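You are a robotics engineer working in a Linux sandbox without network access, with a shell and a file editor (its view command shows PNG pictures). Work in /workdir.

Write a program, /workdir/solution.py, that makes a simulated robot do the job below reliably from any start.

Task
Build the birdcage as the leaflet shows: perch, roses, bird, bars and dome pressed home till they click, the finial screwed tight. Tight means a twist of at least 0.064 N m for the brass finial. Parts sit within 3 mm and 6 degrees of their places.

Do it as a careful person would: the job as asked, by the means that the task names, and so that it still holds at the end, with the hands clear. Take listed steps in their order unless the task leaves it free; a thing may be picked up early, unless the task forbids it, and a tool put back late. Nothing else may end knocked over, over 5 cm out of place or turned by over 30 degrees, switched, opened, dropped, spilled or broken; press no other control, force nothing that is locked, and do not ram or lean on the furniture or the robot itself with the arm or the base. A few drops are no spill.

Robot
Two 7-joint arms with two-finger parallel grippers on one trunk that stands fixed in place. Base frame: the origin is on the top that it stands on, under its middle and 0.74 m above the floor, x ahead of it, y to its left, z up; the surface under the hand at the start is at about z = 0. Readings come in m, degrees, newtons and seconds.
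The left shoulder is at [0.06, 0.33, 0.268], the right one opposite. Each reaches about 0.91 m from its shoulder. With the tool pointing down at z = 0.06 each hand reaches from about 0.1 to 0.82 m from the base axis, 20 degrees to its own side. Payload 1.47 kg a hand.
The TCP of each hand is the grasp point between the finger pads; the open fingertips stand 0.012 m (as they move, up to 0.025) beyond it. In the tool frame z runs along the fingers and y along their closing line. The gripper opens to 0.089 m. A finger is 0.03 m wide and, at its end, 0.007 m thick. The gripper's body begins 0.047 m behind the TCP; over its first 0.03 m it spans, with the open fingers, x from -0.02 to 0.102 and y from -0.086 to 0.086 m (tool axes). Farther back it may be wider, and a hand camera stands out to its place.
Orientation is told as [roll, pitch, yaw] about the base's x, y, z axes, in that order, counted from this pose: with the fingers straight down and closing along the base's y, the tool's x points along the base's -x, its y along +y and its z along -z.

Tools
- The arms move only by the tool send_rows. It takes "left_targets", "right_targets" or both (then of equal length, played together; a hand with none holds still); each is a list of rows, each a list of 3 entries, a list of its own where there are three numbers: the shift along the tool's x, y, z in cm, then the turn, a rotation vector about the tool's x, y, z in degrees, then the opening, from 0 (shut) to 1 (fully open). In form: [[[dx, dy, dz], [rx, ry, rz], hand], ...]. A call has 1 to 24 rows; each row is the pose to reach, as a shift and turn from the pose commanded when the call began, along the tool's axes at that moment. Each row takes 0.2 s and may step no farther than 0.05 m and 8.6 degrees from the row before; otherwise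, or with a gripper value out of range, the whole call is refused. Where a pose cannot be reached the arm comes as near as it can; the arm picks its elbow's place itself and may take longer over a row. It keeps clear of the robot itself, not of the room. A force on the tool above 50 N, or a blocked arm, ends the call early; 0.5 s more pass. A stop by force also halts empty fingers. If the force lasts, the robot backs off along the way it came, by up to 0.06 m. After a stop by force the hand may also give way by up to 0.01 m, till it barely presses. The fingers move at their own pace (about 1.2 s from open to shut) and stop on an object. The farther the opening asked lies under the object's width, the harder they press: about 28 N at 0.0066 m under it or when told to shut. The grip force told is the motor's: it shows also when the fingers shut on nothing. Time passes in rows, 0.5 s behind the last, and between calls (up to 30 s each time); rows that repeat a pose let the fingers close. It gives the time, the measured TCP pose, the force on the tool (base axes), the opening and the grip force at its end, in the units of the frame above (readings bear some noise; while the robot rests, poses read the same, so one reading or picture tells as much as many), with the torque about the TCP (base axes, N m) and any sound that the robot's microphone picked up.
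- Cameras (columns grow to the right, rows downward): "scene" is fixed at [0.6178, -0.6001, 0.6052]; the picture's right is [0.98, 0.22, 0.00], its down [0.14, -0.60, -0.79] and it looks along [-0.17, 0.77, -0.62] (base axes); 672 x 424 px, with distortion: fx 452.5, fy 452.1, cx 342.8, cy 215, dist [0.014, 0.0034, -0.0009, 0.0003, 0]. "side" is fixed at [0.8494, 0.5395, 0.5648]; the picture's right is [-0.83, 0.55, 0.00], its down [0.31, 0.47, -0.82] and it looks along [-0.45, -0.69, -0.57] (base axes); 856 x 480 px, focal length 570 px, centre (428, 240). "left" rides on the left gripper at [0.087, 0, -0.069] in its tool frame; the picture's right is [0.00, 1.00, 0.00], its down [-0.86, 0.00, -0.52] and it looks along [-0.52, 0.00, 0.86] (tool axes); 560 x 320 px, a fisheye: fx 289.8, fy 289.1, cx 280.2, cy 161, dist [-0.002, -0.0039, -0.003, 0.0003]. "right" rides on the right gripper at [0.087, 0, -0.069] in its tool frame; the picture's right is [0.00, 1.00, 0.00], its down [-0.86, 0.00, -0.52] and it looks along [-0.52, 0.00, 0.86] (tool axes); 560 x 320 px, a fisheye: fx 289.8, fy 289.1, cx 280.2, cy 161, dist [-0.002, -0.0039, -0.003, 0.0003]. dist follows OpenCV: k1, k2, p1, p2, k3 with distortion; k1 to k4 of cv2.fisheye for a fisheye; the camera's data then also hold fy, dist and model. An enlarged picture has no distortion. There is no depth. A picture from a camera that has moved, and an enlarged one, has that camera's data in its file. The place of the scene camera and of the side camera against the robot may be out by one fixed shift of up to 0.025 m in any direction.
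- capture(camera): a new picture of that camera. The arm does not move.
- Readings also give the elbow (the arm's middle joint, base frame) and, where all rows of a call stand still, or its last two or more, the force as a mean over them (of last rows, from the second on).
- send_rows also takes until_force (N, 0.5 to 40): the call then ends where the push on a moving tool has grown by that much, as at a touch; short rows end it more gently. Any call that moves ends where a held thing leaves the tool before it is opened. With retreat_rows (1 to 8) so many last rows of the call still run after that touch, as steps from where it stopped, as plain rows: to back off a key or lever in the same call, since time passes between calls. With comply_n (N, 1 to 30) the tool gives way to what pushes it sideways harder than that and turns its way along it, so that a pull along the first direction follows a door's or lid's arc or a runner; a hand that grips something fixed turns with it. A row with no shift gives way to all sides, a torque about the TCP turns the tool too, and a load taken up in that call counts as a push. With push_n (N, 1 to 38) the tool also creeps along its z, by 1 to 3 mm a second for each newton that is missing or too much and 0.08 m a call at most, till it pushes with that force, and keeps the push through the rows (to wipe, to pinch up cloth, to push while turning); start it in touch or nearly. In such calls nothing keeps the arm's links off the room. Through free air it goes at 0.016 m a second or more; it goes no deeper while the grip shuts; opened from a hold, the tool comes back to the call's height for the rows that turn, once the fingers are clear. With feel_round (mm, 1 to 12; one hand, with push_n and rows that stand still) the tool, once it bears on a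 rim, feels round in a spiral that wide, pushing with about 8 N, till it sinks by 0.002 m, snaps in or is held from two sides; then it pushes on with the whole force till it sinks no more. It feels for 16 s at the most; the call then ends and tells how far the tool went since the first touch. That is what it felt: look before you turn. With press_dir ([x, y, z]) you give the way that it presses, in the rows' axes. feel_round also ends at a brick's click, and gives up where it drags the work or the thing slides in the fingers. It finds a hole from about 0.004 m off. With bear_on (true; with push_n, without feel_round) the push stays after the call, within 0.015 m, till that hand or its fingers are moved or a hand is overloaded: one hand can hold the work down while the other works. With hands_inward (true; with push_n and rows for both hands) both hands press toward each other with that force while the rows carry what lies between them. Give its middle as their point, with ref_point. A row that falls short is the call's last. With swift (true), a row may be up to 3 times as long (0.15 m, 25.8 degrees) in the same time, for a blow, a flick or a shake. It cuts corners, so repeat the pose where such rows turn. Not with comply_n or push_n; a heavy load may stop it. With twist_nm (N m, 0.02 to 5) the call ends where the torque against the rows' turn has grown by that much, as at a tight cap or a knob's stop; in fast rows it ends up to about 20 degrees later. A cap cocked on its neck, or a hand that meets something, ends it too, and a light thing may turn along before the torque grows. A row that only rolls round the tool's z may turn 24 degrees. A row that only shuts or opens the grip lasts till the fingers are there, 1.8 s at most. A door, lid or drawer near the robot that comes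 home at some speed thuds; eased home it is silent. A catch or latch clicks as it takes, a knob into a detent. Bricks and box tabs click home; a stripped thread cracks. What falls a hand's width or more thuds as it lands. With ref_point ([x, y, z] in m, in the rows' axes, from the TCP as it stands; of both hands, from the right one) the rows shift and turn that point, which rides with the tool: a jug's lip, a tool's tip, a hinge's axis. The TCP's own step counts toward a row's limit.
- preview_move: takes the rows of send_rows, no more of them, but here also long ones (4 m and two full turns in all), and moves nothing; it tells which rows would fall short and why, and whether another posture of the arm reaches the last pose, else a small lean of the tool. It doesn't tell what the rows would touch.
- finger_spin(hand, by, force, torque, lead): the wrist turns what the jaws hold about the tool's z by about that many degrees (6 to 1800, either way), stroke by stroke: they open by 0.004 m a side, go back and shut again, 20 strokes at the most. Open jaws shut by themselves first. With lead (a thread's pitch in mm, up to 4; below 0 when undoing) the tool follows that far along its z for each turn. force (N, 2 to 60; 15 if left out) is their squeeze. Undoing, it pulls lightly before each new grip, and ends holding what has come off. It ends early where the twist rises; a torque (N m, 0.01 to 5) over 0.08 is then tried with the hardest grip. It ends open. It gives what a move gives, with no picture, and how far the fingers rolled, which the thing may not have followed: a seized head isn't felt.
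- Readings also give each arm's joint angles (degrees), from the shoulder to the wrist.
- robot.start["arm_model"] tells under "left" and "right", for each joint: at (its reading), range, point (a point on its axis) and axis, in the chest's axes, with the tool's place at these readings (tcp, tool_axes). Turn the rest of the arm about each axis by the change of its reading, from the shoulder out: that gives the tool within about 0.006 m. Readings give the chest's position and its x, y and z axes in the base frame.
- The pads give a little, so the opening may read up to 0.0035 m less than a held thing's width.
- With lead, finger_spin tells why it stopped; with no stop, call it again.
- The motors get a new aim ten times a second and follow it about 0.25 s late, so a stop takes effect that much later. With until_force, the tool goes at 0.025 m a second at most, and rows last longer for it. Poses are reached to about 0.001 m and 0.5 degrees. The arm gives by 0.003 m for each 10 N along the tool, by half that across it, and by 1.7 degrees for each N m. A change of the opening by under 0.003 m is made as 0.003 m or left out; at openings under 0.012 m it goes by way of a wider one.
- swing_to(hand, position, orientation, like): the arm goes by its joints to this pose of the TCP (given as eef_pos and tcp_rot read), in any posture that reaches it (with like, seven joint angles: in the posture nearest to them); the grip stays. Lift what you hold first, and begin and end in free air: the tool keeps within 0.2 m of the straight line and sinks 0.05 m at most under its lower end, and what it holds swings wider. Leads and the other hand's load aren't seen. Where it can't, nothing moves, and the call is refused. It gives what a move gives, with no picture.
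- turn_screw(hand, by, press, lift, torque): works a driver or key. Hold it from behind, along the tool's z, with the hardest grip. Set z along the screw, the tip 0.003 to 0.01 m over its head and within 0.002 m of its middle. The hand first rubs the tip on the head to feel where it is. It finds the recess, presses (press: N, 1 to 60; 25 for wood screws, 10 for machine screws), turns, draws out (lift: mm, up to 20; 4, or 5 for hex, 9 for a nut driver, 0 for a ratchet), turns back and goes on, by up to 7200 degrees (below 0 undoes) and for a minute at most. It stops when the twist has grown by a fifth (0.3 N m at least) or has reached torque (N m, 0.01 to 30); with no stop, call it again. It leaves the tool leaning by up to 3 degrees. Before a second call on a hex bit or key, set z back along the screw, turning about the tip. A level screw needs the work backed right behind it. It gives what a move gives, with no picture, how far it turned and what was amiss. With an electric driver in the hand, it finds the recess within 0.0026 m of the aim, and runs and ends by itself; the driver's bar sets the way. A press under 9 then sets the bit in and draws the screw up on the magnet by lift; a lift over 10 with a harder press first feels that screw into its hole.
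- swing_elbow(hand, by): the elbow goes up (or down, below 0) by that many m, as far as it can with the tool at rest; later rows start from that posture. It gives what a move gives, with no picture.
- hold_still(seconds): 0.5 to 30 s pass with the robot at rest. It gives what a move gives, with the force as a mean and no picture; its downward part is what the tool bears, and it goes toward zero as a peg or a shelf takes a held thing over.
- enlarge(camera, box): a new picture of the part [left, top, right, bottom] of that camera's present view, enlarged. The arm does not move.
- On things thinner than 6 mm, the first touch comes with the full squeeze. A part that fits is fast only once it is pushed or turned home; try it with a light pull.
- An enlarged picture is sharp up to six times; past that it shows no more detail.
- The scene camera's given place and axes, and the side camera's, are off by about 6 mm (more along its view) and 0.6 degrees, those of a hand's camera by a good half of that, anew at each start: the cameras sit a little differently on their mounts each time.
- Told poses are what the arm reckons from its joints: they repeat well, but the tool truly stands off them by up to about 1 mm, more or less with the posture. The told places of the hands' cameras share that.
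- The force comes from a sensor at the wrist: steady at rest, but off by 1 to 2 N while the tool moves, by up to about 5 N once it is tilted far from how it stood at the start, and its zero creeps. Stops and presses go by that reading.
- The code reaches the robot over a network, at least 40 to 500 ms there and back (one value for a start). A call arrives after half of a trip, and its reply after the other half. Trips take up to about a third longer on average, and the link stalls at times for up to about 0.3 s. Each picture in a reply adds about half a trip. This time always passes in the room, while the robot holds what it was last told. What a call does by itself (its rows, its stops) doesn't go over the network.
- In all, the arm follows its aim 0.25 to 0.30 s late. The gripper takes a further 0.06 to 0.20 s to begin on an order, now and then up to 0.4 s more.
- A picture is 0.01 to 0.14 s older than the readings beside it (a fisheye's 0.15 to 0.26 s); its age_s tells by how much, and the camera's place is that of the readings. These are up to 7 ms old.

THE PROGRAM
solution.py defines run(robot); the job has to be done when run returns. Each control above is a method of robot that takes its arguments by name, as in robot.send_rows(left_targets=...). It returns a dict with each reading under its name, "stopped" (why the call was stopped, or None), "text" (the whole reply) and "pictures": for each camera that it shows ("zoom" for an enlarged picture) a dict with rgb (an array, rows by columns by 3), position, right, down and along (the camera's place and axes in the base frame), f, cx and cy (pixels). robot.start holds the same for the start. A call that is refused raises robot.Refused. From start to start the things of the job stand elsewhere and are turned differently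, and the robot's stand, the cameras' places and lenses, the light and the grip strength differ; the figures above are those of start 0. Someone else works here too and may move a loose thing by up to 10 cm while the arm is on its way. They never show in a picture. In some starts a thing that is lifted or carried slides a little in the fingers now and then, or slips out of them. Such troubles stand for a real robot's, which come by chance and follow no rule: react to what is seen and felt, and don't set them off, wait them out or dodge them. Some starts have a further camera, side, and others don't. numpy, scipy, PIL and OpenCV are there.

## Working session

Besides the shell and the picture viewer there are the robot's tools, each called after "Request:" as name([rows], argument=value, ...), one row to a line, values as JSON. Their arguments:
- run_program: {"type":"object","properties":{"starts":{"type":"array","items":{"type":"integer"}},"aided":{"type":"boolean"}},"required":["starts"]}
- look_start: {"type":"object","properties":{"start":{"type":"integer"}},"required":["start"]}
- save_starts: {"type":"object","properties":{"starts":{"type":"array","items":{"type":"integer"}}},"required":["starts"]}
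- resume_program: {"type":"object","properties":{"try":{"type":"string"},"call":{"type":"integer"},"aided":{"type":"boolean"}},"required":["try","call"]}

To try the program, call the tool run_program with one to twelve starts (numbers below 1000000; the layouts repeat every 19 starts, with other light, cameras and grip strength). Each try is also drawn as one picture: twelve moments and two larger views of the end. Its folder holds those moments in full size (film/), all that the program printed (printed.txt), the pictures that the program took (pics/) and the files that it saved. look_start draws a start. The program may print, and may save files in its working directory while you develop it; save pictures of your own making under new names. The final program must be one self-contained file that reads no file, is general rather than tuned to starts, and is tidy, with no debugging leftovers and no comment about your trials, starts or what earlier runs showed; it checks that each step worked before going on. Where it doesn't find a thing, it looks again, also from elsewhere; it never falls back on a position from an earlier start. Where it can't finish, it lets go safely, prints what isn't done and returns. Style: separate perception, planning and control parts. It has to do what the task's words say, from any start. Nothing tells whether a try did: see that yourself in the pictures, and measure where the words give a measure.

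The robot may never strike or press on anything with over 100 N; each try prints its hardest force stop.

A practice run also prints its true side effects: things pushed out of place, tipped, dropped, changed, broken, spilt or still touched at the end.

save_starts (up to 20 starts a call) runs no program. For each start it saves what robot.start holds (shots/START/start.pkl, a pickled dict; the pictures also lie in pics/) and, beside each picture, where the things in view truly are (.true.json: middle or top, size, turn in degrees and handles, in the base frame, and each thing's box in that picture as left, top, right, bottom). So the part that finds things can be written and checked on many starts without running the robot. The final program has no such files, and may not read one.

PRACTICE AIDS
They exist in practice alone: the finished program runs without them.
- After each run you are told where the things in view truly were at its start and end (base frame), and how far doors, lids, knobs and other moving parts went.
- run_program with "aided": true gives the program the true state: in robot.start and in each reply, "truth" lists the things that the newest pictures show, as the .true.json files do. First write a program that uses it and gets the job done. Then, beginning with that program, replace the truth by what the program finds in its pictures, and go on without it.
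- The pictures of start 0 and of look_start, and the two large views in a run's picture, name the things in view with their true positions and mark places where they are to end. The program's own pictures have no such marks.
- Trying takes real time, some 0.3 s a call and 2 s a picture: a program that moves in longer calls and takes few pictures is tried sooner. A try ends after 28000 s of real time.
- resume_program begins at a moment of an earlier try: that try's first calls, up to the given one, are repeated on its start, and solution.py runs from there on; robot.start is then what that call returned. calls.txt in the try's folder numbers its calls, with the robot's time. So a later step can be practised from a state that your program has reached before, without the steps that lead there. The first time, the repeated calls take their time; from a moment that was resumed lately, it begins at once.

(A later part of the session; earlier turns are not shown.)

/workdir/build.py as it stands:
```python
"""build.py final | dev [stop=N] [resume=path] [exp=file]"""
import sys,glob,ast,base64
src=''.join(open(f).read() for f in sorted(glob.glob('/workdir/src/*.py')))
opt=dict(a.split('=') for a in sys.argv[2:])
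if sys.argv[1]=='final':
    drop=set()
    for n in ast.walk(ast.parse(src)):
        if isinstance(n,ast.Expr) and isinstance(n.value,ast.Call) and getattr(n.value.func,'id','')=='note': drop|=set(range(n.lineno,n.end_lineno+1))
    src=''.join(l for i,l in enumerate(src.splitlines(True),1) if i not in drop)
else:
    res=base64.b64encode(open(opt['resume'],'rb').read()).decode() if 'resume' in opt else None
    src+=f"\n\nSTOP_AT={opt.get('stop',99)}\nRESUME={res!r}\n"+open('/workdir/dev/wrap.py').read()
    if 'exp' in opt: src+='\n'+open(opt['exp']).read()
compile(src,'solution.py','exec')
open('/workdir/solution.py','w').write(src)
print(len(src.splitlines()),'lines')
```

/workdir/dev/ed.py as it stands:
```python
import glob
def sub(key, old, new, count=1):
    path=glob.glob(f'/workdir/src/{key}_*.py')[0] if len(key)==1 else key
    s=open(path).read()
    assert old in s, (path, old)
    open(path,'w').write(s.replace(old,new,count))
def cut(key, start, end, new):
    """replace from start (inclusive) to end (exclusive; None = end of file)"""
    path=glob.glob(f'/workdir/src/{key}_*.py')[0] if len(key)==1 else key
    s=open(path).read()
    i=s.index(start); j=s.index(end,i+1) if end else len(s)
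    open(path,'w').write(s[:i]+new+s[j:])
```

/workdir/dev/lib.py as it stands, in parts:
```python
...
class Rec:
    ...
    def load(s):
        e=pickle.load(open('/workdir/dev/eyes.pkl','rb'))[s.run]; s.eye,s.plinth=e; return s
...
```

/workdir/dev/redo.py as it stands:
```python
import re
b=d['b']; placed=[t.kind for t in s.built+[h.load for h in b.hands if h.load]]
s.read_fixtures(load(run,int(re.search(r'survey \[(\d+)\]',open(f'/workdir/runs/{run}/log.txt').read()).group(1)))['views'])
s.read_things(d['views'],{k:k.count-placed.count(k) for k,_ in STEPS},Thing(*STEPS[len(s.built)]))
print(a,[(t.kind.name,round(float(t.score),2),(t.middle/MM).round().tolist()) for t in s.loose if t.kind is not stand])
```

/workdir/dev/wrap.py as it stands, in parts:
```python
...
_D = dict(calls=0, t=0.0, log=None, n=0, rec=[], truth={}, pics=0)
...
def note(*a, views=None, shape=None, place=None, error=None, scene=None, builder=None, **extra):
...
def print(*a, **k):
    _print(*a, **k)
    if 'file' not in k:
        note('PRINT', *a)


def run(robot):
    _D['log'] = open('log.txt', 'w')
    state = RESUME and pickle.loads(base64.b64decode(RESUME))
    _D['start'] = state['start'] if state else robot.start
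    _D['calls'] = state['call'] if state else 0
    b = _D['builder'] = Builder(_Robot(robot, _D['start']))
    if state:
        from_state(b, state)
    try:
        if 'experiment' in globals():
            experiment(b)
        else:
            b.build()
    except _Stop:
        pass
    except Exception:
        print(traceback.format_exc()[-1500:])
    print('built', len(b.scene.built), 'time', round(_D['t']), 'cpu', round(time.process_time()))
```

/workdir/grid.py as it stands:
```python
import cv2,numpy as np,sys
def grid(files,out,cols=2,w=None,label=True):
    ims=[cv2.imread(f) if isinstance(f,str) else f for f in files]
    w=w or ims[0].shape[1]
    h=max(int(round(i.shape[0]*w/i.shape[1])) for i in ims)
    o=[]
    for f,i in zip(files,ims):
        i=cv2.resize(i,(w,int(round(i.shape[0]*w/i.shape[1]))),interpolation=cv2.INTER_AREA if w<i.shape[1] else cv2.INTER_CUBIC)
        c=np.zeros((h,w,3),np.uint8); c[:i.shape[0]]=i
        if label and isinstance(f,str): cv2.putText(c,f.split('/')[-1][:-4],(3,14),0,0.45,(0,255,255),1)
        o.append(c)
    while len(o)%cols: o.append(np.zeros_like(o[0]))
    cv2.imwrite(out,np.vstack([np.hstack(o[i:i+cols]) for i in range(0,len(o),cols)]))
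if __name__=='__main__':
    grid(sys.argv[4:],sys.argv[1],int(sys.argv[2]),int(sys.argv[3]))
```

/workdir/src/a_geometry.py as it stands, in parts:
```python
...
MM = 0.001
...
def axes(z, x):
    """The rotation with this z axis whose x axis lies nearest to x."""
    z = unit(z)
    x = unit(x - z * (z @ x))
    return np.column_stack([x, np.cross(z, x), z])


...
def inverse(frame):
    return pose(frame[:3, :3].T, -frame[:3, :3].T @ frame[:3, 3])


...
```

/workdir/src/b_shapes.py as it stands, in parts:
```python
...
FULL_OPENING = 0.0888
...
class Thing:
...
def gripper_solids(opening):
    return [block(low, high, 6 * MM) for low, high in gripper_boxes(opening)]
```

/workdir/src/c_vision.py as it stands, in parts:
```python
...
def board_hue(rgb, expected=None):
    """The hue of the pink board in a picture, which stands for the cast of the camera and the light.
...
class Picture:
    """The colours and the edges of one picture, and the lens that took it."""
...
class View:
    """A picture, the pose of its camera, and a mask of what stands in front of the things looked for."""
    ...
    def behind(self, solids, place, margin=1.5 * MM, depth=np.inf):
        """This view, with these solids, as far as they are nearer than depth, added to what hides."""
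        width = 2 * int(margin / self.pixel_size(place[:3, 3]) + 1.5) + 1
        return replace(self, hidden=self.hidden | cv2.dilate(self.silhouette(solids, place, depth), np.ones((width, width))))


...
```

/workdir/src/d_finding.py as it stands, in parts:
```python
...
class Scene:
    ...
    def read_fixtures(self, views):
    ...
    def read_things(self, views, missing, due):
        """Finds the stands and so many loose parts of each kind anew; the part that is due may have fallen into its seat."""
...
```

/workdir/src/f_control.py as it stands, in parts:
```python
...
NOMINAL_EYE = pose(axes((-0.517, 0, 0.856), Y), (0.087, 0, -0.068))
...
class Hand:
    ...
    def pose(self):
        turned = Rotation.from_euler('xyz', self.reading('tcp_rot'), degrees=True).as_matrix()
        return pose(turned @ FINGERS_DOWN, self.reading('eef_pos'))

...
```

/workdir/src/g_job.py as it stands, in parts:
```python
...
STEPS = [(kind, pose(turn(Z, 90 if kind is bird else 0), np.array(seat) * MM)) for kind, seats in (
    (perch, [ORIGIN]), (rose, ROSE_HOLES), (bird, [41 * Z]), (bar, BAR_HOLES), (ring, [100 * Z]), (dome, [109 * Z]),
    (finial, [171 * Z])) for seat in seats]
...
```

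```bash
cd /workdir; cat src/g_job.py
```

```text
# ======================================================================================================
# The job
# ======================================================================================================

STEPS = [(kind, pose(turn(Z, 90 if kind is bird else 0), np.array(seat) * MM)) for kind, seats in (
    (perch, [ORIGIN]), (rose, ROSE_HOLES), (bird, [41 * Z]), (bar, BAR_HOLES), (ring, [100 * Z]), (dome, [109 * Z]),
    (finial, [171 * Z])) for seat in seats]
PECKS = [ORIGIN] * 2 + [radius * MM * heading(angle) for radius in (0.6, 1.3) for angle in (0, 180, 60, 240, 120, 300)]
OUTLOOKS = (0.43, 0), (0.46, -0.05), (0.38, 0.04)      # the x and the sideways shift of one survey after another
ATTEMPTS = 9
TOUCH = 3.0               # N
HOVER = 25 * MM
STROKE = 270              # degrees of the wrist's roll for one grip on the finial
PITCH = 1 * MM
TIGHT = 0.12              # N m; well above the 0.064 asked for, as the torque reads up to 0.02 off


class Builder:
    def __init__(self, robot):
        self.link = Link(robot)
        self.hands = [Hand(self.link, name) for name in ('left', 'right')]
        self.scene = Scene()
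        self.plan = Planner(self.scene, self.hands)
        self.outlooks = itertools.cycle(OUTLOOKS)

    def holder(self):
        return next((hand for hand in self.hands if hand.load), None)

    # Getting about

    def travel(self, hand, tool):
        """Takes a hand to a pose, if need be by way of its resting place."""
        def went(aim):
            for above, beyond, joints in itertools.islice(self.plan.routes(hand, aim), 8):
                note('route', hand.name, above[:3, 3], beyond[:3, 3], aim[:3, 3], np.degrees(joints).round())
                hand.move(above)
                if hand.swing(beyond, joints):
                    hand.move(aim)
                    return True
            return False

        if tool is None:
            raise Mishap(f'the {hand.name} hand has no room')
        if not (went(tool) or went(self.plan.rest(hand)) and went(tool)):
            raise Mishap(f'the {hand.name} hand has no way to its aim')

    def park(self, hand):
        if np.linalg.norm((hand.pose - self.plan.rest(hand))[:3, 3]) > 0.03:
            self.travel(hand, self.plan.rest(hand))

    def set_fingers(self, hand, opening):
        """Moves the empty fingers, at the hand's resting place if they could touch something where they are."""
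        room = self.plan.room_for(hand)
        if min(room.gripper_gap(hand.pose, round(width, 3)) for width in np.linspace(hand.opening, opening, 6)) < 0.01:
            self.park(hand)
        hand.grip(opening)

    def work_with(self, hand, tool):
        self.park(self.plan.other(hand))
        self.travel(hand, tool)

    # Looking

    def scan(self):
        """For each hand, wide and enlarged views of its half of the table from straight above."""
        views, (x, aside) = {hand: [] for hand in self.hands}, next(self.outlooks)
        for hand, y in itertools.product(self.hands, np.add((0.07, 0.22, 0.4), aside)):
            if not hand.load and hand.asked < FULL_OPENING:
                self.set_fingers(hand, FULL_OPENING)
            self.work_with(hand, camera_aimed(hand, np.array([x, hand.arm.side * y, 0]), 0.37, -Z, hand.arm.side * Y))
            views[hand].append(hand.look())
            views[hand] += [hand.enlarge(hand.lens.size * (column, 0.45), hand.lens.size[0] / 6) for column in (0.37, 0.63)]
        return views

    def calibrate(self, hand):
        """Finds how a hand's camera sits on it, from three views of the plinth between which only the wrist rolls."""
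        centre, views = np.r_[self.scene.plinth.place[:2, 3], PLINTH_TOP], []
        self.work_with(hand, fingers_down(centre + 0.22 * Z, 40 * hand.arm.side))
        hand.shift(-0.078 * Z)
        for yaw in (40, 140, 240):
            self.travel(hand, fingers_down(centre + 0.142 * Z, yaw * hand.arm.side))
            views.append(hand.look_at(centre, 0.14))
        hand.shift(0.078 * Z)
        result = fit(HOLES, pose(axes(Z, self.scene.plinth.place[:3, 0]), centre), views,
                     spread((5, 5, 0.05), (0.2, 0.2, 3)), 12 * MM, camera_leeway=spread(4, 0.5))
        views = [replace(view, camera=view.camera @ result.camera_error) for view in views]
        self.scene.plinth.place = self.scene.cage_turned(result.place, views, 45)
        note('calibrate', hand.name, result.score, result.place[:3, 3], twist_to(np.eye(4), result.camera_error) / spread(1, 1),
             views=views, shape=HOLES, place=self.scene.plinth.place)
        if result.score < 0.7:
            raise Mishap('the plinth is not where it was seen')
        hand.eye, hand.calibrated = hand.eye @ result.camera_error, True
        return result.camera_error

    def survey(self):
        views = self.scan()
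        everything = sum(views.values(), [])
        if self.scene.plinth is None:
            self.scene.read_fixtures(everything)
        if not self.scene.read_plinth(everything):
            raise Mishap('the plinth is not to be seen')
        for hand in reversed(self.hands):
            if not hand.calibrated:
                error = self.calibrate(hand)
                for view in views[hand]:
                    view.camera = view.camera @ error
                self.scene.read_fixtures(everything)
        placed = [thing.kind for thing in self.scene.built + [hand.load for hand in self.hands if hand.load]]
        self.scene.read_things(everything, {kind: kind.count - placed.count(kind) for kind, _ in STEPS},
                               Thing(*STEPS[len(self.scene.built)]))
        self.scene.known = True
        note('survey', scene=self.scene, views=everything)

    def inspect(self, hand, thing, views):
        """Adds the hand's view of a loose thing to the views, and sets the thing's place by them."""
        views.append(hand.look_at(thing.middle, 2 * thing.kind.shape.radius + 0.035))
        self.scene.known = self.scene.refit(thing, views) if len(views) > 1 else self.scene.find_again(thing, views[0])
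        note('inspect', thing.kind.name, self.scene.known, thing.score, thing.middle, thing.place[:3, 2],
             views=views, shape=thing.kind.shape, place=thing.place)
        if not self.scene.known:
            raise Mishap(f'the {thing.kind.name} is not where it was seen')

    def gauge(self, hand):
        """Measures how the load sits in the fingers, from three sides with the other hand's camera."""
        load, watcher, views = hand.load, self.plan.other(hand), []
        if load.kind in (ring, dome):
            views = [hand.look_at(carry(hand.pose, load.middle), 0.15).relative_to(hand.pose)]
            result = fit(load.kind.shape, load.place, views, spread(3, 4), 6 * MM)
        else:
            self.park(watcher)
            watcher.grip(FULL_OPENING)
            point, shown, watching = self.plan.gauging(hand)
            self.work_with(hand, shown[0])
            self.travel(watcher, watching)
            for tool in shown:
                self.travel(hand, tool)
                view = watcher.look_at(carry(hand.pose, load.middle), 2 * load.kind.shape.radius + 0.02)
                views.append(view.behind(gripper_solids(hand.opening), hand.pose).relative_to(hand.pose))
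            result = fit_held(load, views)
        note('gauge', load.kind.name, result.score, twist_to(load.place, result.place) / spread(1, 1),
             twist_to(np.eye(4), result.camera_error) / spread(1, 1),
             views=views, shape=load.kind.shape, place=result.place, error=result.camera_error)
        if result.score < 0.4:
            raise BadGrip(f'the {load.kind.name} is not to be made out in the fingers')
        load.place = result.place

    def sight(self, hand, tool):
        """Looks at the cage from two sides above a pose of the tool, and tells that pose anew by what it sees."""
        before, views, load, host = self.scene.plinth.place, [], hand.load, HOSTS[hand.load.kind]
        for post in self.plan.sighting(hand, shifted(tool, (load.kind.peg + HOVER) * Z)):
            self.work_with(hand, post)
            view = hand.look_at(carry(before, host.middle), 0.15)
            views.append(view.behind(load.kind.shape.solids, hand.pose @ load.place))
        self.scene.known = self.scene.refit_cage(views, host)
        if not self.scene.known:
            raise Mishap('the cage is not where it was seen')
        return self.scene.plinth.place @ inverse(before) @ tool

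    # Taking parts

    def reach(self, hand, tool):
        """Comes in along the fingers, stopping at a touch."""
        hand.move(backed(tool, (tool[:3, 3] - hand.aim[:3, 3]) @ tool[:3, 2]))
        if hand.move(backed(tool, 6 * MM), step=4 * MM, until_force=5) or hand.move(tool, step=1.5 * MM, until_force=4):
            short = (tool[:3, 3] - hand.pose[:3, 3]) @ tool[:3, 2]
            note('reach touched', short / MM, hand.push)
            if short > 4 * MM:
                raise Mishap(f'the {hand.name} hand met something on its way in')
            hand.move(backed(tool, short + MM))

    def pick_up(self, kind, goal):
        sequel = self.plan.sequel(kind, goal)
        thing, pick = self.plan.choosing(kind, sequel)
        if thing is None:
            self.scene.known = False
            raise Mishap(f'no {kind.name} is to be seen')
        hand, views = pick.hand if pick else self.hands[int(thing.middle[1] < 0)], []
        self.set_fingers(hand, FULL_OPENING)
        for _ in range(1 if pick and kind is not rose else 2):
            self.work_with(hand, self.plan.viewpoint(hand, thing, unlike=pick.tool if pick and not views else hand.pose))
            self.inspect(hand, thing, views)
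        for _ in range(3):
            pick, planned = self.plan.picking(thing, sequel)[1], thing.place
            if pick is None:
                break
            hand = pick.hand
            note('pick', hand.name, pick.grasp.rough or GRASPS[kind].index(pick.grasp), pick.grasp.fits, pick.tool[:3, 3], pick.tool[:3, 2], pick.opening)
            self.set_fingers(hand, pick.opening)
            self.work_with(hand, backed(pick.tool, STAND_OFF))
            self.inspect(hand, thing, views)
            tool = thing.place @ inverse(planned) @ pick.tool
            if self.plan.still_good(pick, tool, thing):
                self.plan.in_vain.append(tool)
                self.reach(hand, tool)
                hand.grasp(kind, pick.grasp)
                self.plan.in_vain.clear()
                self.scene.loose.remove(thing)
                hand.move(self.plan.withdrawal(hand), step=0.01)
                return hand
        thing.score = 0
        raise Mishap(f'there is no room to take the {kind.name}')

    def hand_over(self, giver, tool, pick):
        taker, kind = pick.hand, giver.load.kind
        self.set_fingers(taker, pick.opening)
        self.work_with(giver, tool)
        self.travel(taker, backed(pick.tool, STAND_OFF))
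        planned, size = giver.load.place, 2 * kind.shape.radius + 0.025
        if kind is rose:
            views = [taker.look_at(carry(giver.pose, giver.load.middle), size).relative_to(giver.pose)]
            result = fit_rose([planned], views)
        else:
            views = [hand.look_at(carry(giver.pose, giver.load.middle), size).behind(gripper_solids(other.opening), other.pose)
                     .relative_to(giver.pose) for hand, other in ((giver, taker), (taker, giver))]
            result = fit(kind.shape, planned, views, spread(3, 8), 8 * MM)
        note('handover', result.score, twist_to(planned, result.place) / spread(1, 1), views=views, shape=kind.shape,
             place=result.place)
        if result.score < 0.3:
            raise BadGrip(f'the {kind.name} is not to be made out in the fingers')
        self.reach(taker, giver.pose @ result.place @ inverse(giver.pose @ planned) @ pick.tool)
        taker.grasp(kind, pick.grasp)
        giver.leave(5 * MM, STAND_OFF + 0.02)
        return taker

    def set_down(self, hand, place):
        thing, tool = Thing(hand.load.kind, place), place @ inverse(hand.load.place)
        self.work_with(hand, shifted(tool, 0.03 * Z))
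        hand.move(shifted(tool, -3 * MM * Z), step=1.5 * MM, until_force=TOUCH)
        hand.move(shifted(hand.pose, MM * Z))
        hand.leave(4 * MM)
        self.scene.loose.append(thing)

    def take(self, kind, goal):
        """Tells the hand that ends up holding a part of this kind in a way in which it can be fitted."""
        for _ in range(4):
            hand = self.holder() or self.pick_up(kind, goal)
            if not hand.held_by.fits and not hand.held_by.rough:
                _, meeting = self.plan.handover(hand, kind, hand.load.place, hand.opening)
                hand = self.hand_over(hand, *meeting) if meeting else hand
            if hand.held_by.fits:
                return hand
            _, place = self.plan.setting_down(hand, kind, hand.load.place, hand.opening)
            if place is None:
                raise BadGrip(f'the {kind.name} cannot be set down the way it is held')
            self.set_down(hand, place)
        raise Mishap(f'the {kind.name} cannot be turned upright')

    # Fitting parts

    def enter(self, hand, tool):
        """Lowers the load half way into its seat, trying the spots round about if it lands on the rim."""
        peg = hand.load.kind.peg
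        foot = carry(hand.load.place, -peg * Z)
        for peck in PECKS:
            hand.move(shifted(tool, peck + (peg + 3 * MM) * Z), step=8 * MM, rest=1)
            hand.tare()
            hand.move(shifted(tool, peck + (peg - 6.5 * MM) * Z), step=MM, until_force=7)
            depth = peg + tool[2, 3] - hand.pose[2, 3]
            note('peck', peck / MM, depth / MM, hand.push, (carry(hand.pose, foot) - carry(tool, foot)) / MM)
            if depth > hand.load.kind.entry:
                return
            hand.shift(4 * MM * Z)
        hand.shift(HOVER * Z)
        raise Mishap(f'the {hand.load.kind.name} did not find its seat')

    def snap(self, hand, tool, thing):
        """Presses the load home as this thing and lets go of it; the ring just comes to lie on the bars."""
        kind, self.link.clicked = thing.kind, False
        self.enter(hand, tool)
        with contextlib.suppress(Loss):
            hand.press(kind.force, tool[2, 3] - 5 * MM)
        note('pressed', self.link.clicked, (hand.pose[:3, 3] - tool[:3, 3]) / MM)
        home = hand.pose[2, 3] < tool[2, 3] + 2.5 * MM if kind is ring else self.link.clicked
        if hand.load and not home and kind is not rose:
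            hand.move(shifted(tool, (kind.peg + HOVER) * Z), step=3 * MM)
            raise BadGrip(f'the {kind.name} did not go home')
        hand.leave(3 * MM)
        if not home:
            self.tamp(hand, thing)

    def tamp(self, hand, thing):
        """Presses a thing that stands in its seat home with the shut fingers."""
        known, self.scene.known, tool = self.scene.known, False, self.plan.tamping(hand, thing)
        if tool is not None:
            self.set_fingers(hand, 0)
            self.travel(hand, shifted(tool, STAND_OFF * Z))
            hand.move(shifted(tool, (thing.kind.peg + 3 * MM) * Z), rest=1)
            hand.tare()
            hand.move(tool, step=MM, until_force=TOUCH)
            hand.press(thing.kind.force, tool[2, 3] - 4 * MM)
            note('tamped', self.link.clicked, (hand.pose[:3, 3] - tool[:3, 3]) / MM)
            hand.shift(STAND_OFF * Z, step=0.01)
        if not self.link.clicked:
            raise Mishap(f'the {thing.kind.name} did not go home')
        self.scene.known = known

    def screw(self, hand, tool):
        """Screws the finial down stroke by stroke and tightens it, bearing on it so that the cage doesn't turn along."""
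        axis, grasp = carry(tool, hand.load.place[:3, 3]), hand.held_by
        hand.move(shifted(tool, (finial.peg + HOVER) * Z))
        hand.roll(-STROKE / 2 - hand.arm.roll_sense * np.degrees(hand.joints[6]), axis)
        self.enter(hand, shifted(hand.aim, -(finial.peg + HOVER) * Z))
        start, seated = pose(hand.aim[:3, :3], hand.pose[:3, 3]), False
        axis = carry(start, hand.load.place[:3, 3])
        for stroke in range(1, 13):
            hand.move(shifted(start, (hand.pose[2, 3] - start[2, 3] - 5 * MM) * Z), step=2 * MM)
            if seated and hand.tighten(axis, TIGHT):
                hand.relax()
                hand.leave(3 * MM)
                return
            seated = hand.roll(STROKE - turned_from(start, hand.aim), axis, twist_nm=0.07)
            note('stroke', stroke, seated, hand.push, (hand.pose[:3, 3] - tool[:3, 3]) / MM, np.degrees(hand.joints[6]))
            hand.relax()
            hand.let_go(4 * MM)
            hand.roll(-turned_from(start, hand.aim), axis)
            height = max(start[2, 3] - stroke * STROKE / 360 * PITCH, tool[2, 3]) + MM
            hand.move(shifted(start, (height - start[2, 3]) * Z))
            hand.tare()
            hand.grasp(finial, grasp)
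        hand.leave(3 * MM)
        raise Mishap('the finial did not get tight')

    def fit_part(self, kind, seat):
        hand = self.take(kind, self.scene.plinth.place @ seat)
        self.gauge(hand)
        _, tool = self.plan.seating(hand, kind, hand.load.place, self.scene.plinth.place @ seat, hand.opening)
        if tool is None:
            raise BadGrip(f'there is no room to fit the {kind.name}')
        tool = self.sight(hand, tool)
        note('ready', builder=self)
        if kind is finial:
            self.screw(hand, tool)
        else:
            self.snap(hand, tool, Thing(kind, self.scene.plinth.place @ seat))
        self.scene.built.append(Thing(kind, seat))

    # The job as a whole

    def draw_back(self):
        for hand in self.hands:
            if self.plan.gap_at(hand, hand.pose, self.plan.room_for(hand)) < 0.02:
                hand.aim = hand.pose
                hand.move(backed(hand.pose, STAND_OFF), step=5 * MM, until_force=8)

    def put_down(self, hand):
        """Lowers the load over a free spot, whichever way it sits in the fingers, and lets go of it there."""
        self.scene.known = False
        self.work_with(hand, self.plan.lowering(hand))
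        hand.shift((BOARD_HEIGHT + fingertips(hand.opening) + 2 * MM - hand.aim[2, 3]) * Z, step=4 * MM, until_force=TOUCH)
        hand.leave(5 * MM, 0.12)

    def attempt(self, action, *arguments):
        """Tells whether an action worked, and prints what went wrong if it didn't."""
        try:
            action(*arguments)
        except Mishap as mishap:
            print(f'{mishap}.'.capitalize())
            self.scene.known &= not isinstance(mishap, Loss)
            if action != self.draw_back:
                self.attempt(self.draw_back)
            if isinstance(mishap, BadGrip):
                self.attempt(self.put_down, self.holder())
            return False
        return True

    def next_step(self):
        note('step', len(self.scene.built), builder=self)
        if not self.scene.known:
            self.survey()
            note('step', len(self.scene.built), 'surveyed', builder=self)
        self.fit_part(*STEPS[len(self.scene.built)])

    def build(self):
        failures = 0
        while len(self.scene.built) < len(STEPS) and failures < ATTEMPTS:
            failures = 0 if self.attempt(self.next_step) else failures + 1
            self.scene.known &= failures == 0 or failures % 2 == 1
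            if failures % 4 == 3 and self.holder():
                self.attempt(self.put_down, self.holder())
        if self.holder():
            self.attempt(self.put_down, self.holder())
        for hand in self.hands:
            self.attempt(self.park, hand)
        left = [kind.name for kind, _ in STEPS[len(self.scene.built):]]
        print(f'Not fitted: {", ".join(left)}.' if left else 'The birdcage is built.')


def run(robot):
    Builder(robot).build()
```

```bash
cd /workdir; ls runs | tail -14; ls runs/032_*112* | head -40; cat runs/032_*112*/printed.txt | tail; tail -5 runs/032_*112*/calls.txt; cat runs/032_*112*/log.txt | tail -5 | cut -c1-200; cat dev/off.py; cat dev/t24.py; cat dev/t34.py
```

```text
031_start94
031_start96
032_start101
032_start103
032_start104
032_start105
032_start106
032_start107
032_start108
032_start111
032_start112
032_start113
032_start95
032_start99
calls.txt
film
film.png
log.txt
n001.pkl
n001_calibrate.jpg
n002.pkl
n002_calibrate.jpg
p001.png
p002.png
p003.png
p004.png
p005.png
p006.png
p007.png
p008.png
p009.png
p010.png
p011.png
p012.png
p013.png
p014.png
p015.png
p016.png
p017.png
p018.png
p019.png
p020.png
p021.png
p022.png
p023.png
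p024.png
pics
printed.txt
solution.py
state_0000.pkl
51 56.6 s enlarge
52 59.6 s swing_to
53 60.7 s hold_still
54 60.8 s enlarge
55 62.5 s send_rows
  44   46.6     6 route left [0.42 0.42 0.3 ] [ 0.3803 -0.0003  0.248 ] [ 0.3803 -0.0003  0.248 ] [ 61.  -3. -15. 116.  -1.  66. -94.]
  46   51.2     6 route left [ 0.3803 -0.0003  0.17  ] [ 0.3803 -0.0003  0.17  ] [ 0.3803 -0.0003  0.17  ] [ 60.   2. -15. 125.   1.  53. -95.]
  48   52.4     6 route left [ 0.3803 -0.0003  0.17  ] [ 0.3803 -0.0003  0.17  ] [ 0.3803 -0.0003  0.17  ] [ 60.   2. -15. 125.   1.  53.   5.]
  51   56.5     7 route left [ 0.3803 -0.0003  0.17  ] [ 0.3803 -0.0003  0.17  ] [ 0.3803 -0.0003  0.17  ] [ 60.   2. -15. 125.   1.  53. 105.]
  55   62.5     7 calibrate left 0.9870866 [0.3792 0.0005 0.028 ] [-0.73 -0.42  2.44 -0.15  0.09  0.06] [002]
"""offline: rebuild a Builder from a state or note dump"""
exec(open("/workdir/dev/lib.py").read())
STOP_AT=99; RESUME=None; _p=print
exec(open('/workdir/dev/wrap.py').read()); print=_p
class Fake:
    Refused=Exception
    def __init__(s,start): s.start=start
def builder(st):
    if isinstance(st,str): st=pickle.load(open(st if st[0]=='/' else '/workdir/runs/'+st,'rb'))
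    st=st.get('state',st); b=Builder(Fake(st['start'])); from_state(b,st); return b
def load(run,n):
    d=pickle.load(open(f'/workdir/runs/{run}/n{n:03d}.pkl','rb')); vs=[]
    for v in d['views']:
        rgb=cv2.imread(f"/workdir/runs/{run}/p{v['index']:03d}.png")[:,:,::-1].copy()
        vs.append(View(Picture(dict(v['data'],rgb=rgb),board_hue(rgb,v['cast'])),v['camera'],np.unpackbits(v['hidden'])[:v['shape'][0]*v['shape'][1]].reshape(v['shape'])))
    d['views']=vs; d['b']=builder(d['state']); return d
"""survey regression: t24.py RUN... compares with shots truth"""
exec(open("/workdir/dev/off.py").read())
import json,re
NAMES={'ring':ring,'perch':perch,'bluebird':bird,'rose':rose,'bar':bar,'dome':dome,'finial':finial}
def truth(start):
    out={}
    for f in glob.glob(f'/workdir/shots/{start%19}/pics/*.true.json')+glob.glob(f'/workdir/shots/{start%19}/*.true.json'):
        j=json.load(open(f))
        for t in (j if isinstance(j,list) else j.get('things',[])):
            k=NAMES.get(t['name'].split()[-1])
            if k: out[(k.name,tuple(t['centre']))]=(k,np.array(t['centre']))
    return list(out.values())
def first_survey(run): return int(re.search(r'survey \[(\d+)\]',open(f'/workdir/runs/{run}/log.txt').read()).group(1))
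if __name__=='__main__':
  for run in sys.argv[1:]:
    run=os.path.basename(run.rstrip('/'))
    if 'survey [' not in open(f'/workdir/runs/{run}/log.txt').read(): continue
    d=load(run,first_survey(run)); s=d['b'].scene; views=d['views']; t0=time.time()
    vars(s).pop('table_edge',None); s.table=TABLE
    views=[replace(v,hidden=cv2.dilate(v.hidden,np.ones((1,1) if int(run[:3])>26 else (25,25) if v.picture.fisheye is not None else (71,71)))) for v in views]
    s.read_fixtures(views); s.read_things(views,{k:k.count for k,_ in STEPS},Thing(*STEPS[len(s.built)]))
    tr=truth(int(run.split('start')[1])); out=[]; used=set(); worst={}
    for k,c in tr:
        m=min(s.of_kind(k),key=lambda t:np.linalg.norm(t.middle-c),default=None)
        e=np.linalg.norm(m.middle-c) if m else 9
        if e>0.008: out.append(f'MISS {k.name} {c} {e:.3f}')
        else: used.add(m); worst[k.name]=min(worst.get(k.name,1),round(float(m.score),2))
    out+=[f'FALSE {t.kind.name} {t.middle.round(3)} {t.score:.2f}' for t in s.loose if t not in used and t.kind is not stand]
    print(run,f'{time.time()-t0:.0f}s',len(tr),'stands',len(s.of_kind(stand)),' '.join(f'{k}:{v}' for k,v in sorted(worst.items())),out)
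"""t34.py RUN:n .. : replay a survey's read_things and list the loose parts"""
exec(open("/workdir/dev/off.py").read())
import re
for a in sys.argv[1:]:
    run,n,*kinds=a.split(':'); d=load(run,int(n)); b=d['b']; s=b.scene
    placed=[t.kind for t in s.built+[h.load for h in b.hands if h.load]]
    s.read_fixtures(load(run,int(re.search(r'survey \[(\d+)\]',open(f'/workdir/runs/{run}/log.txt').read()).group(1)))['views']); t0=time.time()
    s.read_things(d['views'],{k:k.count-placed.count(k) for k,_ in STEPS},Thing(*STEPS[len(s.built)]))
    print(a,'stands',len(s.of_kind(stand)),np.round(s.leaflet[0],3),np.round(s.leaflet[1:],3),round(time.time()-t0))
    for t in s.loose:
        if t.kind.name in kinds or not kinds and t.kind is not stand: print('   ',t.kind.name,f'{t.score:.2f}',(t.middle/MM).round(1),t.place[:3,2].round(2))
```

```bash
cd /workdir; ls runs/032_start112/pics | head -12; cat runs/032_start112/pics/$(ls runs/032_start112/pics | grep json | sed -n 6p); cat runs/032_start112/printed.txt; cat dev/lib.py; free -m; cat /sys/fs/cgroup/memory.max 2>/dev/null; ulimit -a | head -20; python3 - <<'E'
import pickle
d=pickle.load(open('/workdir/runs/032_start112/n002.pkl','rb'))
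print(d['views'][0]['data'].keys())
E
```

```text
000_left.json
000_left.png
000_right.json
000_right.png
000_scene.json
000_scene.png
000_side.json
000_side.png
005_left.json
005_left.png
006_zoom.json
006_zoom.png
{"position": [0.4304, 0.401, 0.3703], "right": [-1.0, -0.0022, -0.0008], "down": [-0.0022, 1.0, 0.0012], "along": [0.0008, 0.0012, -1.0], "f": 732.9, "cx": 505.0, "cy": 335.3, "age_s": 0.23}import pickle,glob,sys,time
sys.path.insert(0,'/workdir')
from grid import grid
import os
def note(*a,**k): pass
for _f in sorted(glob.glob('/workdir/src/*.py')):
    if os.path.basename(_f)[0]<=os.environ.get('UPTO','z'): exec(compile(open(_f).read(),_f,'exec'))
np.set_printoptions(precision=4,suppress=True,linewidth=170)
CAM0=pose(np.array([[0,1,0],[-0.856,0,-0.517],[-0.517,0,0.856]]).T,[0.087,0,-0.068]); CAM0[:3,:3]=Rotation.from_matrix(CAM0[:3,:3]).as_matrix()
def tool_of(st,h): return pose(Rotation.from_euler('xyz',st[h+'_tcp_rot'],degrees=True).as_matrix()@FINGERS_DOWN,st[h+'_eef_pos'])
class Rec:
    def __init__(s,run):
        s.run=run; s.d={t[0]:t for t in pickle.load(open(f'/workdir/runs/{run}/rec.pkl','rb'))}; s.eye={'left':CAM0,'right':CAM0}
    def load(s):
        e=pickle.load(open('/workdir/dev/eyes.pkl','rb'))[s.run]; s.eye,s.plinth=e; return s
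    def bgr(s,tag): return cv2.imread(f'/workdir/runs/{s.run}/{tag}.png')
    def tool(s,tag,h=None): return tool_of(s.d[tag][2],h or s.d[tag][4])
    def truth(s,name,tag=None):
        out={}
        for t in ([s.d[tag]] if tag else s.d.values()):
            for x in t[3]:
                if name in x['name']: out[tuple(x['centre'])]=x
        return list(out.values())
    def view(s,tag):
        _,p,st,tr,h=s.d[tag]; p=dict(p); p['rgb']=s.bgr(tag)[:,:,::-1].copy(); pic=Picture(p,board_hue(s.bgr(f'sv_{h}1' if f'sv_{h}1' in s.d else f'cal_{h}1')[:,:,::-1])); pic.bgr=s.bgr(tag)
        v=View(pic,tool_of(st,h)@s.eye[h],np.zeros(pic.bgr.shape[:2],np.uint8))
        return v.behind(gripper_solids(st[h+'_grip_width'])[:8],tool_of(st,h))
    def calibrate(s,verbose=False):
        for h in('left','right'):
            vs=[s.view(f'cal_{h}{i}') for i in range(3)]
            f=fit(PLINTH,pose(position=[0.38,0,0.028]),vs,spread((5,5,0.05),(0.2,0.2,3)),reach=0.012,camera_leeway=spread(4,0.5))
            s.eye[h]=CAM0@f.camera_error; s.plinth=f.place
            if verbose: print(s.run,h,round(f.score,2),f.place[:3,3],np.degrees(turn_vector(f.place[:3,:3])).round(2),(f.camera_error[:3,3]*1000).round(2),np.degrees(turn_vector(f.camera_error[:3,:3])).round(2))
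        return s
def bright(im,g=0.7): return (255*(im/255.)**g).astype(np.uint8)
def overlay(view,items,im=None,col=(0,255,0),k=1):
    im=bright(view.picture.bgr) if im is None else im
    im=im.copy(); im[view.hidden>0]=im[view.hidden>0]//2+np.uint8([60,0,0])
    if k!=1: im=cv2.resize(im,None,fx=k,fy=k,interpolation=cv2.INTER_CUBIC)
    for sh,pl in items:
        for u in joined(outline(sh,pl,view))[1]: cv2.circle(im,tuple(np.round(((u+0.5)*k-0.5)*16).astype(int)),12,col,-1,cv2.LINE_AA,4)
    return im
def ortho(view,O,U,V,ur,vr,s=20,step=2):
    """mm ranges; s px per mm"""
    us=np.arange(ur[0],ur[1],1/s); vs=np.arange(vr[1],vr[0],-1/s); uu,vv=np.meshgrid(us,vs)
    q=view.project(O+uu.reshape(-1,1)*MM*U+vv.reshape(-1,1)*MM*V).reshape(*uu.shape,2)
    im=bright(sampled(view.picture.bgr,q),0.6); ov=im.copy()
    for u in np.arange(np.ceil(ur[0]/step)*step,ur[1],step):
        x=int((u-ur[0])*s); cv2.line(ov,(x,0),(x,9999),(255,255,0) if round(u)%10 else (0,0,255),1)
    for v in np.arange(np.ceil(vr[0]/step)*step,vr[1],step):
        y=int((vr[1]-v)*s); cv2.line(ov,(0,y),(9999,y),(255,255,0) if round(v)%10 else (0,0,255),1)
    im=cv2.addWeighted(im,0.8,ov,0.2,0)
    for u in np.arange(np.ceil(ur[0]/10)*10,ur[1],10): cv2.putText(im,f'{u:.0f}',(int((u-ur[0])*s),12),0,0.4,(0,255,255),1)
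    for v in np.arange(np.ceil(vr[0]/10)*10,vr[1],10): cv2.putText(im,f'{v:.0f}',(0,int((vr[1]-v)*s)),0,0.4,(0,255,255),1)
    return im
def lying(shape,c,hd,tilt,roll=0):
    R=turn(Z,hd)@turn(Y,tilt)@turn(Z,roll); return pose(R,np.array(c)-R@shape.middle)
def flat(v,P,ur,vr,s,U=None):
    O=P[:3,3]; z=P[:3,2]; U=unit(np.cross(z,v.camera[:3,3]-O)) if U is None else U; return ortho(v,O,U,z,ur,vr,s)
               total        used        free      shared  buff/cache   available
Mem:            3984         378        3073          13         787        3606
Swap:              0           0           0
real-time non-blocking time  (microseconds, -R) unlimited
core file size              (blocks, -c) 0
data seg size               (kbytes, -d) unlimited
scheduling priority                 (-e) 0
file size                   (blocks, -f) unlimited
pending signals                     (-i) 15873
max locked memory           (kbytes, -l) 8192
max memory size             (kbytes, -m) unlimited
open files                          (-n) 20000
pipe size                (512 bytes, -p) 8
POSIX message queues         (bytes, -q) 819200
real-time priority                  (-r) 0
stack size                  (kbytes, -s) 8192
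cpu time                   (seconds, -t) unlimited
max user processes                  (-u) 15873
virtual memory              (kbytes, -v) unlimited
file locks                          (-x) unlimited
dict_keys(['position', 'right', 'down', 'along', 'f', 'cx', 'cy', 'age_s', 'index'])
```

```bash
cd /workdir; cat > dev/t42.py <<'E'
"""replay the first read_things from a run's pics, with peak memory"""
exec(open("/workdir/dev/off.py").read())
import json,resource
run=sys.argv[1]
def rss(): return resource.getrusage(resource.RUSAGE_SELF).ru_maxrss//1024
d=load(run,2); b=d['b']; s=b.scene
js=sorted(f for f in glob.glob(f'/workdir/runs/{run}/pics/*.json') if '/000_' not in f)[:18]
views=[]
for i,f in enumerate(js):
    j=json.load(open(f)); h=b.hands[i>=9]
    rgb=cv2.imread(f'/workdir/runs/{run}/p{i+1:03d}.png')[:,:,::-1].copy()
    cam=pose(axes(j['along'],np.array(j['right'])),j['position'])
    pic=Picture(dict(j,rgb=rgb),board_hue(rgb,h.cast))
    v=View(pic,cam,np.zeros(rgb.shape[:2],np.uint8)).behind(gripper_solids(FULL_OPENING)[:8],cam@inverse(NOMINAL_EYE),6*MM)
    views.append(v)
print('views',rss())
s.read_fixtures(views); print('fixtures',rss())
_t=tumbled
def tumbled(kind,*a):
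    t=time.time(); r=_t(kind,*a); print('tumbled',kind.name,a[0].round(3),rss(),round(time.time()-t,1)); return r
t0=time.time()
s.read_things(views,{k:k.count for k,_ in STEPS},Thing(*STEPS[0])); print('things',rss(),time.time()-t0)
for t in s.loose:
    if t.kind is not stand: print('   ',t.kind.name,f'{t.score:.2f}',(t.middle/MM).round(1),t.place[:3,2].round(2))
E
cd dev; python3 t42.py 032_start112
```

```text
views 291
fixtures 291
tumbled perch [0.524 0.119 0.041] 471 0.5
tumbled perch [ 0.346 -0.214  0.041] 472 0.4
tumbled perch [ 0.523 -0.085  0.041] 472 0.4
tumbled perch [ 0.346 -0.168  0.041] 472 0.4
tumbled perch [ 0.524 -0.014  0.041] 472 0.5
tumbled perch [ 0.345 -0.259  0.041] 472 0.5
tumbled perch [0.344 0.216 0.041] 472 0.5
tumbled perch [0.343 0.261 0.041] 472 0.5
tumbled perch [ 0.474 -0.218  0.019] 486 0.6
tumbled perch [ 0.474 -0.19   0.019] 486 0.4
things 486 21.31228518486023
    ring 0.62 [ 474.6 -203.9   20. ] [ 0.   -0.01  1.  ]
    dome 0.75 [452.4 152.3  52.8] [ 0.01 -0.01  1.  ]
    bird 0.50 [537.5 -44.4  23.8] [-0.08  0.95 -0.3 ]
    rose 0.79 [548.6 139.3  27. ] [0. 0. 1.]
    rose 0.66 [525.9  56.1  20.9] [0. 0. 1.]
    finial 0.35 [293.7 274.   24.5] [0. 0. 1.]
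    perch 0.72 [513.1   1.9  19.7] [-0.69 -0.72 -0.02]
    bar 0.70 [343.2 170.3  75.1] [0. 0. 1.]
    bar 0.67 [342.9 215.9  75.2] [0.01 0.   1.  ]
    bar 0.54 [ 345.8 -258.2   74.4] [0.01 0.   1.  ]
    bar 0.54 [343.2 261.4  75. ] [ 0.01 -0.    1.  ]
    bar 0.53 [ 345.5 -124.    73.5] [ 0.01 -0.01  1.  ]
    bar 0.52 [ 346.9 -169.6   74.9] [-0.01  0.    1.  ]
    bar 0.50 [344.2 125.5  75.9] [ 0. -0.  1.]
    bar 0.48 [ 346.9 -213.6   74.9] [-0.01 -0.    1.  ]
```

```bash
cd /workdir; python3 -c "import cv2;print(cv2.__version__)"; PYTHONPATH=dev python3 - <<'E'
from ed import *
sub('dev/wrap.py',"""    _D['log'] = open('log.txt', 'w')
""","""    _D['log'] = open('log.txt', 'w')
    import faulthandler, resource
    faulthandler.enable(_D['log'])
    note('limits', resource.getrlimit(resource.RLIMIT_AS), resource.getrlimit(resource.RLIMIT_DATA), resource.getrlimit(resource.RLIMIT_CPU), cv2.__version__)
""")
sub('dev/wrap.py',"""'cpu', round(time.process_time()))""","""'cpu', round(time.process_time()), 'MB', resource.getrusage(resource.RUSAGE_SELF).ru_maxrss // 1024)""")
E
python3 build.py dev stop=0
```

```text
4.12.0
2295 lines
```

Request:
run_program(starts=[112])

```text
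start 112: the program ran to its end; ended at 65 s after 55 calls; force stops 0; side effects: none; picture: runs/033_start112/film.png
truly, at the start (base frame, m): green cage ring middle [0.475, -0.205, 0.024], turned 90.0 degrees; turned perch middle [0.513, 0.001, 0.019], turned 148.0 degrees; china bluebird middle [0.537, -0.046, 0.021], turned -174.0 degrees; mauve paper rose middle [0.525, 0.054, 0.026], turned 90.0 degrees; mauve paper rose middle [0.55, 0.136, 0.022], turned 56.0 degrees; cage bar middle [0.345, -0.125, 0.076], turned 90.0 degrees; cage bar middle [0.345, -0.17, 0.076], turned 90.0 degrees; cage bar middle [0.345, -0.215, 0.076], turned 90.0 degrees; cage bar middle [0.345, -0.26, 0.076], turned 90.0 degrees; cage bar middle [0.345, 0.125, 0.076], turned 90.0 degrees; cage bar middle [0.345, 0.17, 0.076], turned 90.0 degrees; cage bar middle [0.345, 0.215, 0.076], turned 90.0 degrees; cage bar middle [0.345, 0.26, 0.076], turned 90.0 degrees; wire dome middle [0.453, 0.151, 0.05], turned 162.0 degrees; brass finial middle [0.295, 0.275, 0.025], turned 79.0 degrees; birdcage leaflet middle [0.178, -0.027, 0.133], turned 90.0 degrees
truly, at the end (base frame, m): green cage ring middle [0.475, -0.205, 0.024], turned 90.0 degrees; turned perch middle [0.513, 0.001, 0.019], turned 148.0 degrees; china bluebird middle [0.537, -0.046, 0.021], turned -174.0 degrees; mauve paper rose middle [0.525, 0.054, 0.026], turned 90.0 degrees; mauve paper rose middle [0.55, 0.136, 0.022], turned 56.0 degrees; cage bar middle [0.345, -0.125, 0.076], turned 90.0 degrees; cage bar middle [0.345, -0.17, 0.076], turned 90.0 degrees; cage bar middle [0.345, -0.215, 0.076], turned 90.0 degrees; cage bar middle [0.345, -0.26, 0.076], turned 90.0 degrees;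 cage bar middle [0.345, 0.125, 0.076], turned 90.0 degrees; cage bar middle [0.345, 0.17, 0.076], turned 90.0 degrees; cage bar middle [0.345, 0.215, 0.076], turned 90.0 degrees; cage bar middle [0.345, 0.26, 0.076], turned 90.0 degrees; wire dome middle [0.453, 0.151, 0.05], turned 162.0 degrees; brass finial middle [0.295, 0.275, 0.025], turned 79.0 degrees; green cage plinth middle [0.38, 0.0, 0.02], turned 90.0 degrees
built 0 time 65 cpu 26 MB 560
```

```bash
cd /workdir; head -3 runs/033_start112/log.txt | cut -c1-200; grep -A45 'survey \[' runs/033_start112/log.txt | grep -v stand | head -20; tail -3 runs/031_start31*/log.txt 2>/dev/null; ls -d runs/*start31
```

```text
   0    0.0     1 limits (-1, -1) (-1, -1) (-1, -1) 4.12.0
   0    0.0     1 step 0
   0    0.0     1 route right [ 0.3621 -0.1501  0.3235] [ 0.42 -0.42  0.3 ] [ 0.42 -0.42  0.3 ] [ 37. -29. -41. 125. -19.  79. -56.]
  55   64.7    26 survey [003]
        plinth 0.90 [379.5   0.5  19.5] [ 0. -0.  1.]
        ring 0.59 [ 474.7 -205.9   24.8] [-0.   -0.01  1.  ]
        dome 0.75 [452.3 150.7  50.4] [ 0.01 -0.01  1.  ]
        bird 0.49 [536.8 -46.1  23.5] [-0.05  0.93 -0.36]
        rose 0.80 [547.5 138.2  27. ] [0. 0. 1.]
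        rose 0.73 [525.8  55.   22.3] [0. 0. 1.]
        finial 0.37 [294.6 273.9  24.5] [0. 0. 1.]
        perch 0.37 [508.3  -3.7  35.1] [-0.37 -0.43 -0.82]
        bar 0.70 [343.9 169.4  74.9] [0. 0. 1.]
        bar 0.70 [ 344.4 -215.3   74.9] [ 0.01 -0.    1.  ]
        bar 0.65 [343.8 214.6  75. ] [ 0. -0.  1.]
        bar 0.64 [ 344.5 -260.6   74.8] [0.01 0.   1.  ]
        bar 0.62 [ 344.6 -170.1   74.8] [ 0. -0.  1.]
        bar 0.56 [ 344.9 -125.1   75.3] [0. 0. 1.]
        bar 0.56 [344.4 124.5  75. ] [0. 0. 1.]
        bar 0.56 [343.8 259.7  75. ] [ 0.01 -0.    1.  ]
  55   64.7    26 step 0 surveyed
  55   64.7    26 PRINT built 0 time 65 cpu 26 MB 560
runs/027_start31
```

```bash
cd /workdir/dev; cat t36.py; python3 t36.py 033_start112:3:perch 2>&1 | tail -40; cat t37.py | head -30
```

```text
"""t36.py RUN:n:kind : trace the candidates of one kind in a survey"""
exec(open("/workdir/dev/off.py").read())
for a in sys.argv[1:]:
    run,n,k=a.split(':'); d=load(run,int(n)); b=d['b']; s=b.scene; kind=KINDS[k]
    s.read_fixtures(d['views']); s.loose=[] if int(n)==3 else s.loose
    bf=Scene.best_fit
    def best_fit(self,kk,places,views,others):
        r=bf(self,kk,places,views,others)
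        if kk is kind: print('   ',len(places),(carry(places[0],kk.shape.middle)/MM).round(),places[0][:3,2].round(2),'->',f'{r.score:.2f}',(r.middle/MM).round(1),r.place[:3,2].round(2))
        return r
    Scene.best_fit=best_fit
    placed=[t.kind for t in s.built+[h.load for h in b.hands if h.load]]
    print(a); s.read_things(d['views'],{k:k.count-placed.count(k) for k,_ in STEPS},Thing(*STEPS[len(s.built)])); Scene.best_fit=bf
033_start112:3:perch
    1 [380.   0.  46.] [ 0. -0.  1.] -> 0.01 [378.4   2.2  45.5] [ 0. -0.  1.]
    1 [ 345. -261.   41.] [0. 0. 1.] -> 0.15 [ 350.4 -258.5   36.4] [-0.16 -0.15 -0.98]
    1 [524. -87.  41.] [0. 0. 1.] -> 0.21 [518.1 -84.8  36.2] [-0.26  0.11  0.96]
    1 [ 345. -171.   41.] [0. 0. 1.] -> 0.30 [ 349.8 -173.2   36.5] [ 0.18 -0.1   0.98]
    1 [ 345. -126.   41.] [0. 0. 1.] -> 0.18 [ 349.6 -128.9   35.5] [ 0.27 -0.3   0.92]
    1 [523. 118.  41.] [0. 0. 1.] -> 0.25 [519.5 115.2  36.1] [-0.27 -0.16  0.95]
    1 [524. -15.  41.] [0. 0. 1.] -> 0.37 [508.3  -3.7  35.1] [-0.37 -0.43 -0.82]
    1 [ 345. -216.   41.] [0. 0. 1.] -> 0.12 [ 348.  -215.7   40.3] [-0.  0.  1.]
    1 [344. 170.  41.] [0. 0. 1.] -> 0.11 [347.2 171.4  40.4] [-0.  0.  1.]
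    1 [344. 125.  41.] [0. 0. 1.] -> 0.05 [346.6 124.6  40.7] [ 0. -0.  1.]
    1 [344. 260.  41.] [0. 0. 1.] -> 0.11 [347.  258.1  40.5] [0. 0. 1.]
    1 [344. 215.  41.] [0. 0. 1.] -> 0.10 [347.  214.9  40.4] [0. 0. 1.]
    1 [525.  14.  41.] [0. 0. 1.] -> 0.23 [511.4   1.8  48.4] [-0.1  -0.16  0.98]
"""t37.py RUN:n:x,y,z[:size] .. : crops of survey views round a point with the things found -> v/a.png"""
exec(open("/workdir/dev/off.py").read())
rows=[]; S=330
for a in sys.argv[1:]:
    run,n,p,*sz=a.split(':'); d=load(run,int(n)); p=np.array(eval(p)); sz=float(sz[0]) if sz else 0.09; s=d['b'].scene
    if os.environ.get('RE'): exec(open('/workdir/dev/redo.py').read())
    vs=sharpest(d['views'],np.array([p,p+0.03,p-0.03])); vs.sort(key=lambda v:v.pixel_size(p)); ims=[]
    for v in vs[:2]:
        c=v.project(p)[0]; h=sz/v.pixel_size(p); 
        M=np.array([[S/2/h,0,S/2-c[0]*S/2/h],[0,S/2/h,S/2-c[1]*S/2/h]])
        ims+=[cv2.warpAffine(_overlay(v,[(t.kind.shape,t.place) for t in s.loose if t.kind is not stand]),M,(S,S))]
    ims+=[ims[0]*0]*(2-len(ims)); rows.append(np.hstack(ims))
rows+=[rows[0]*0]*(len(rows)%2)
cv2.imwrite('/workdir/v/a.png',np.vstack([np.hstack(rows[i:i+2]) for i in range(0,len(rows),2)]))
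```

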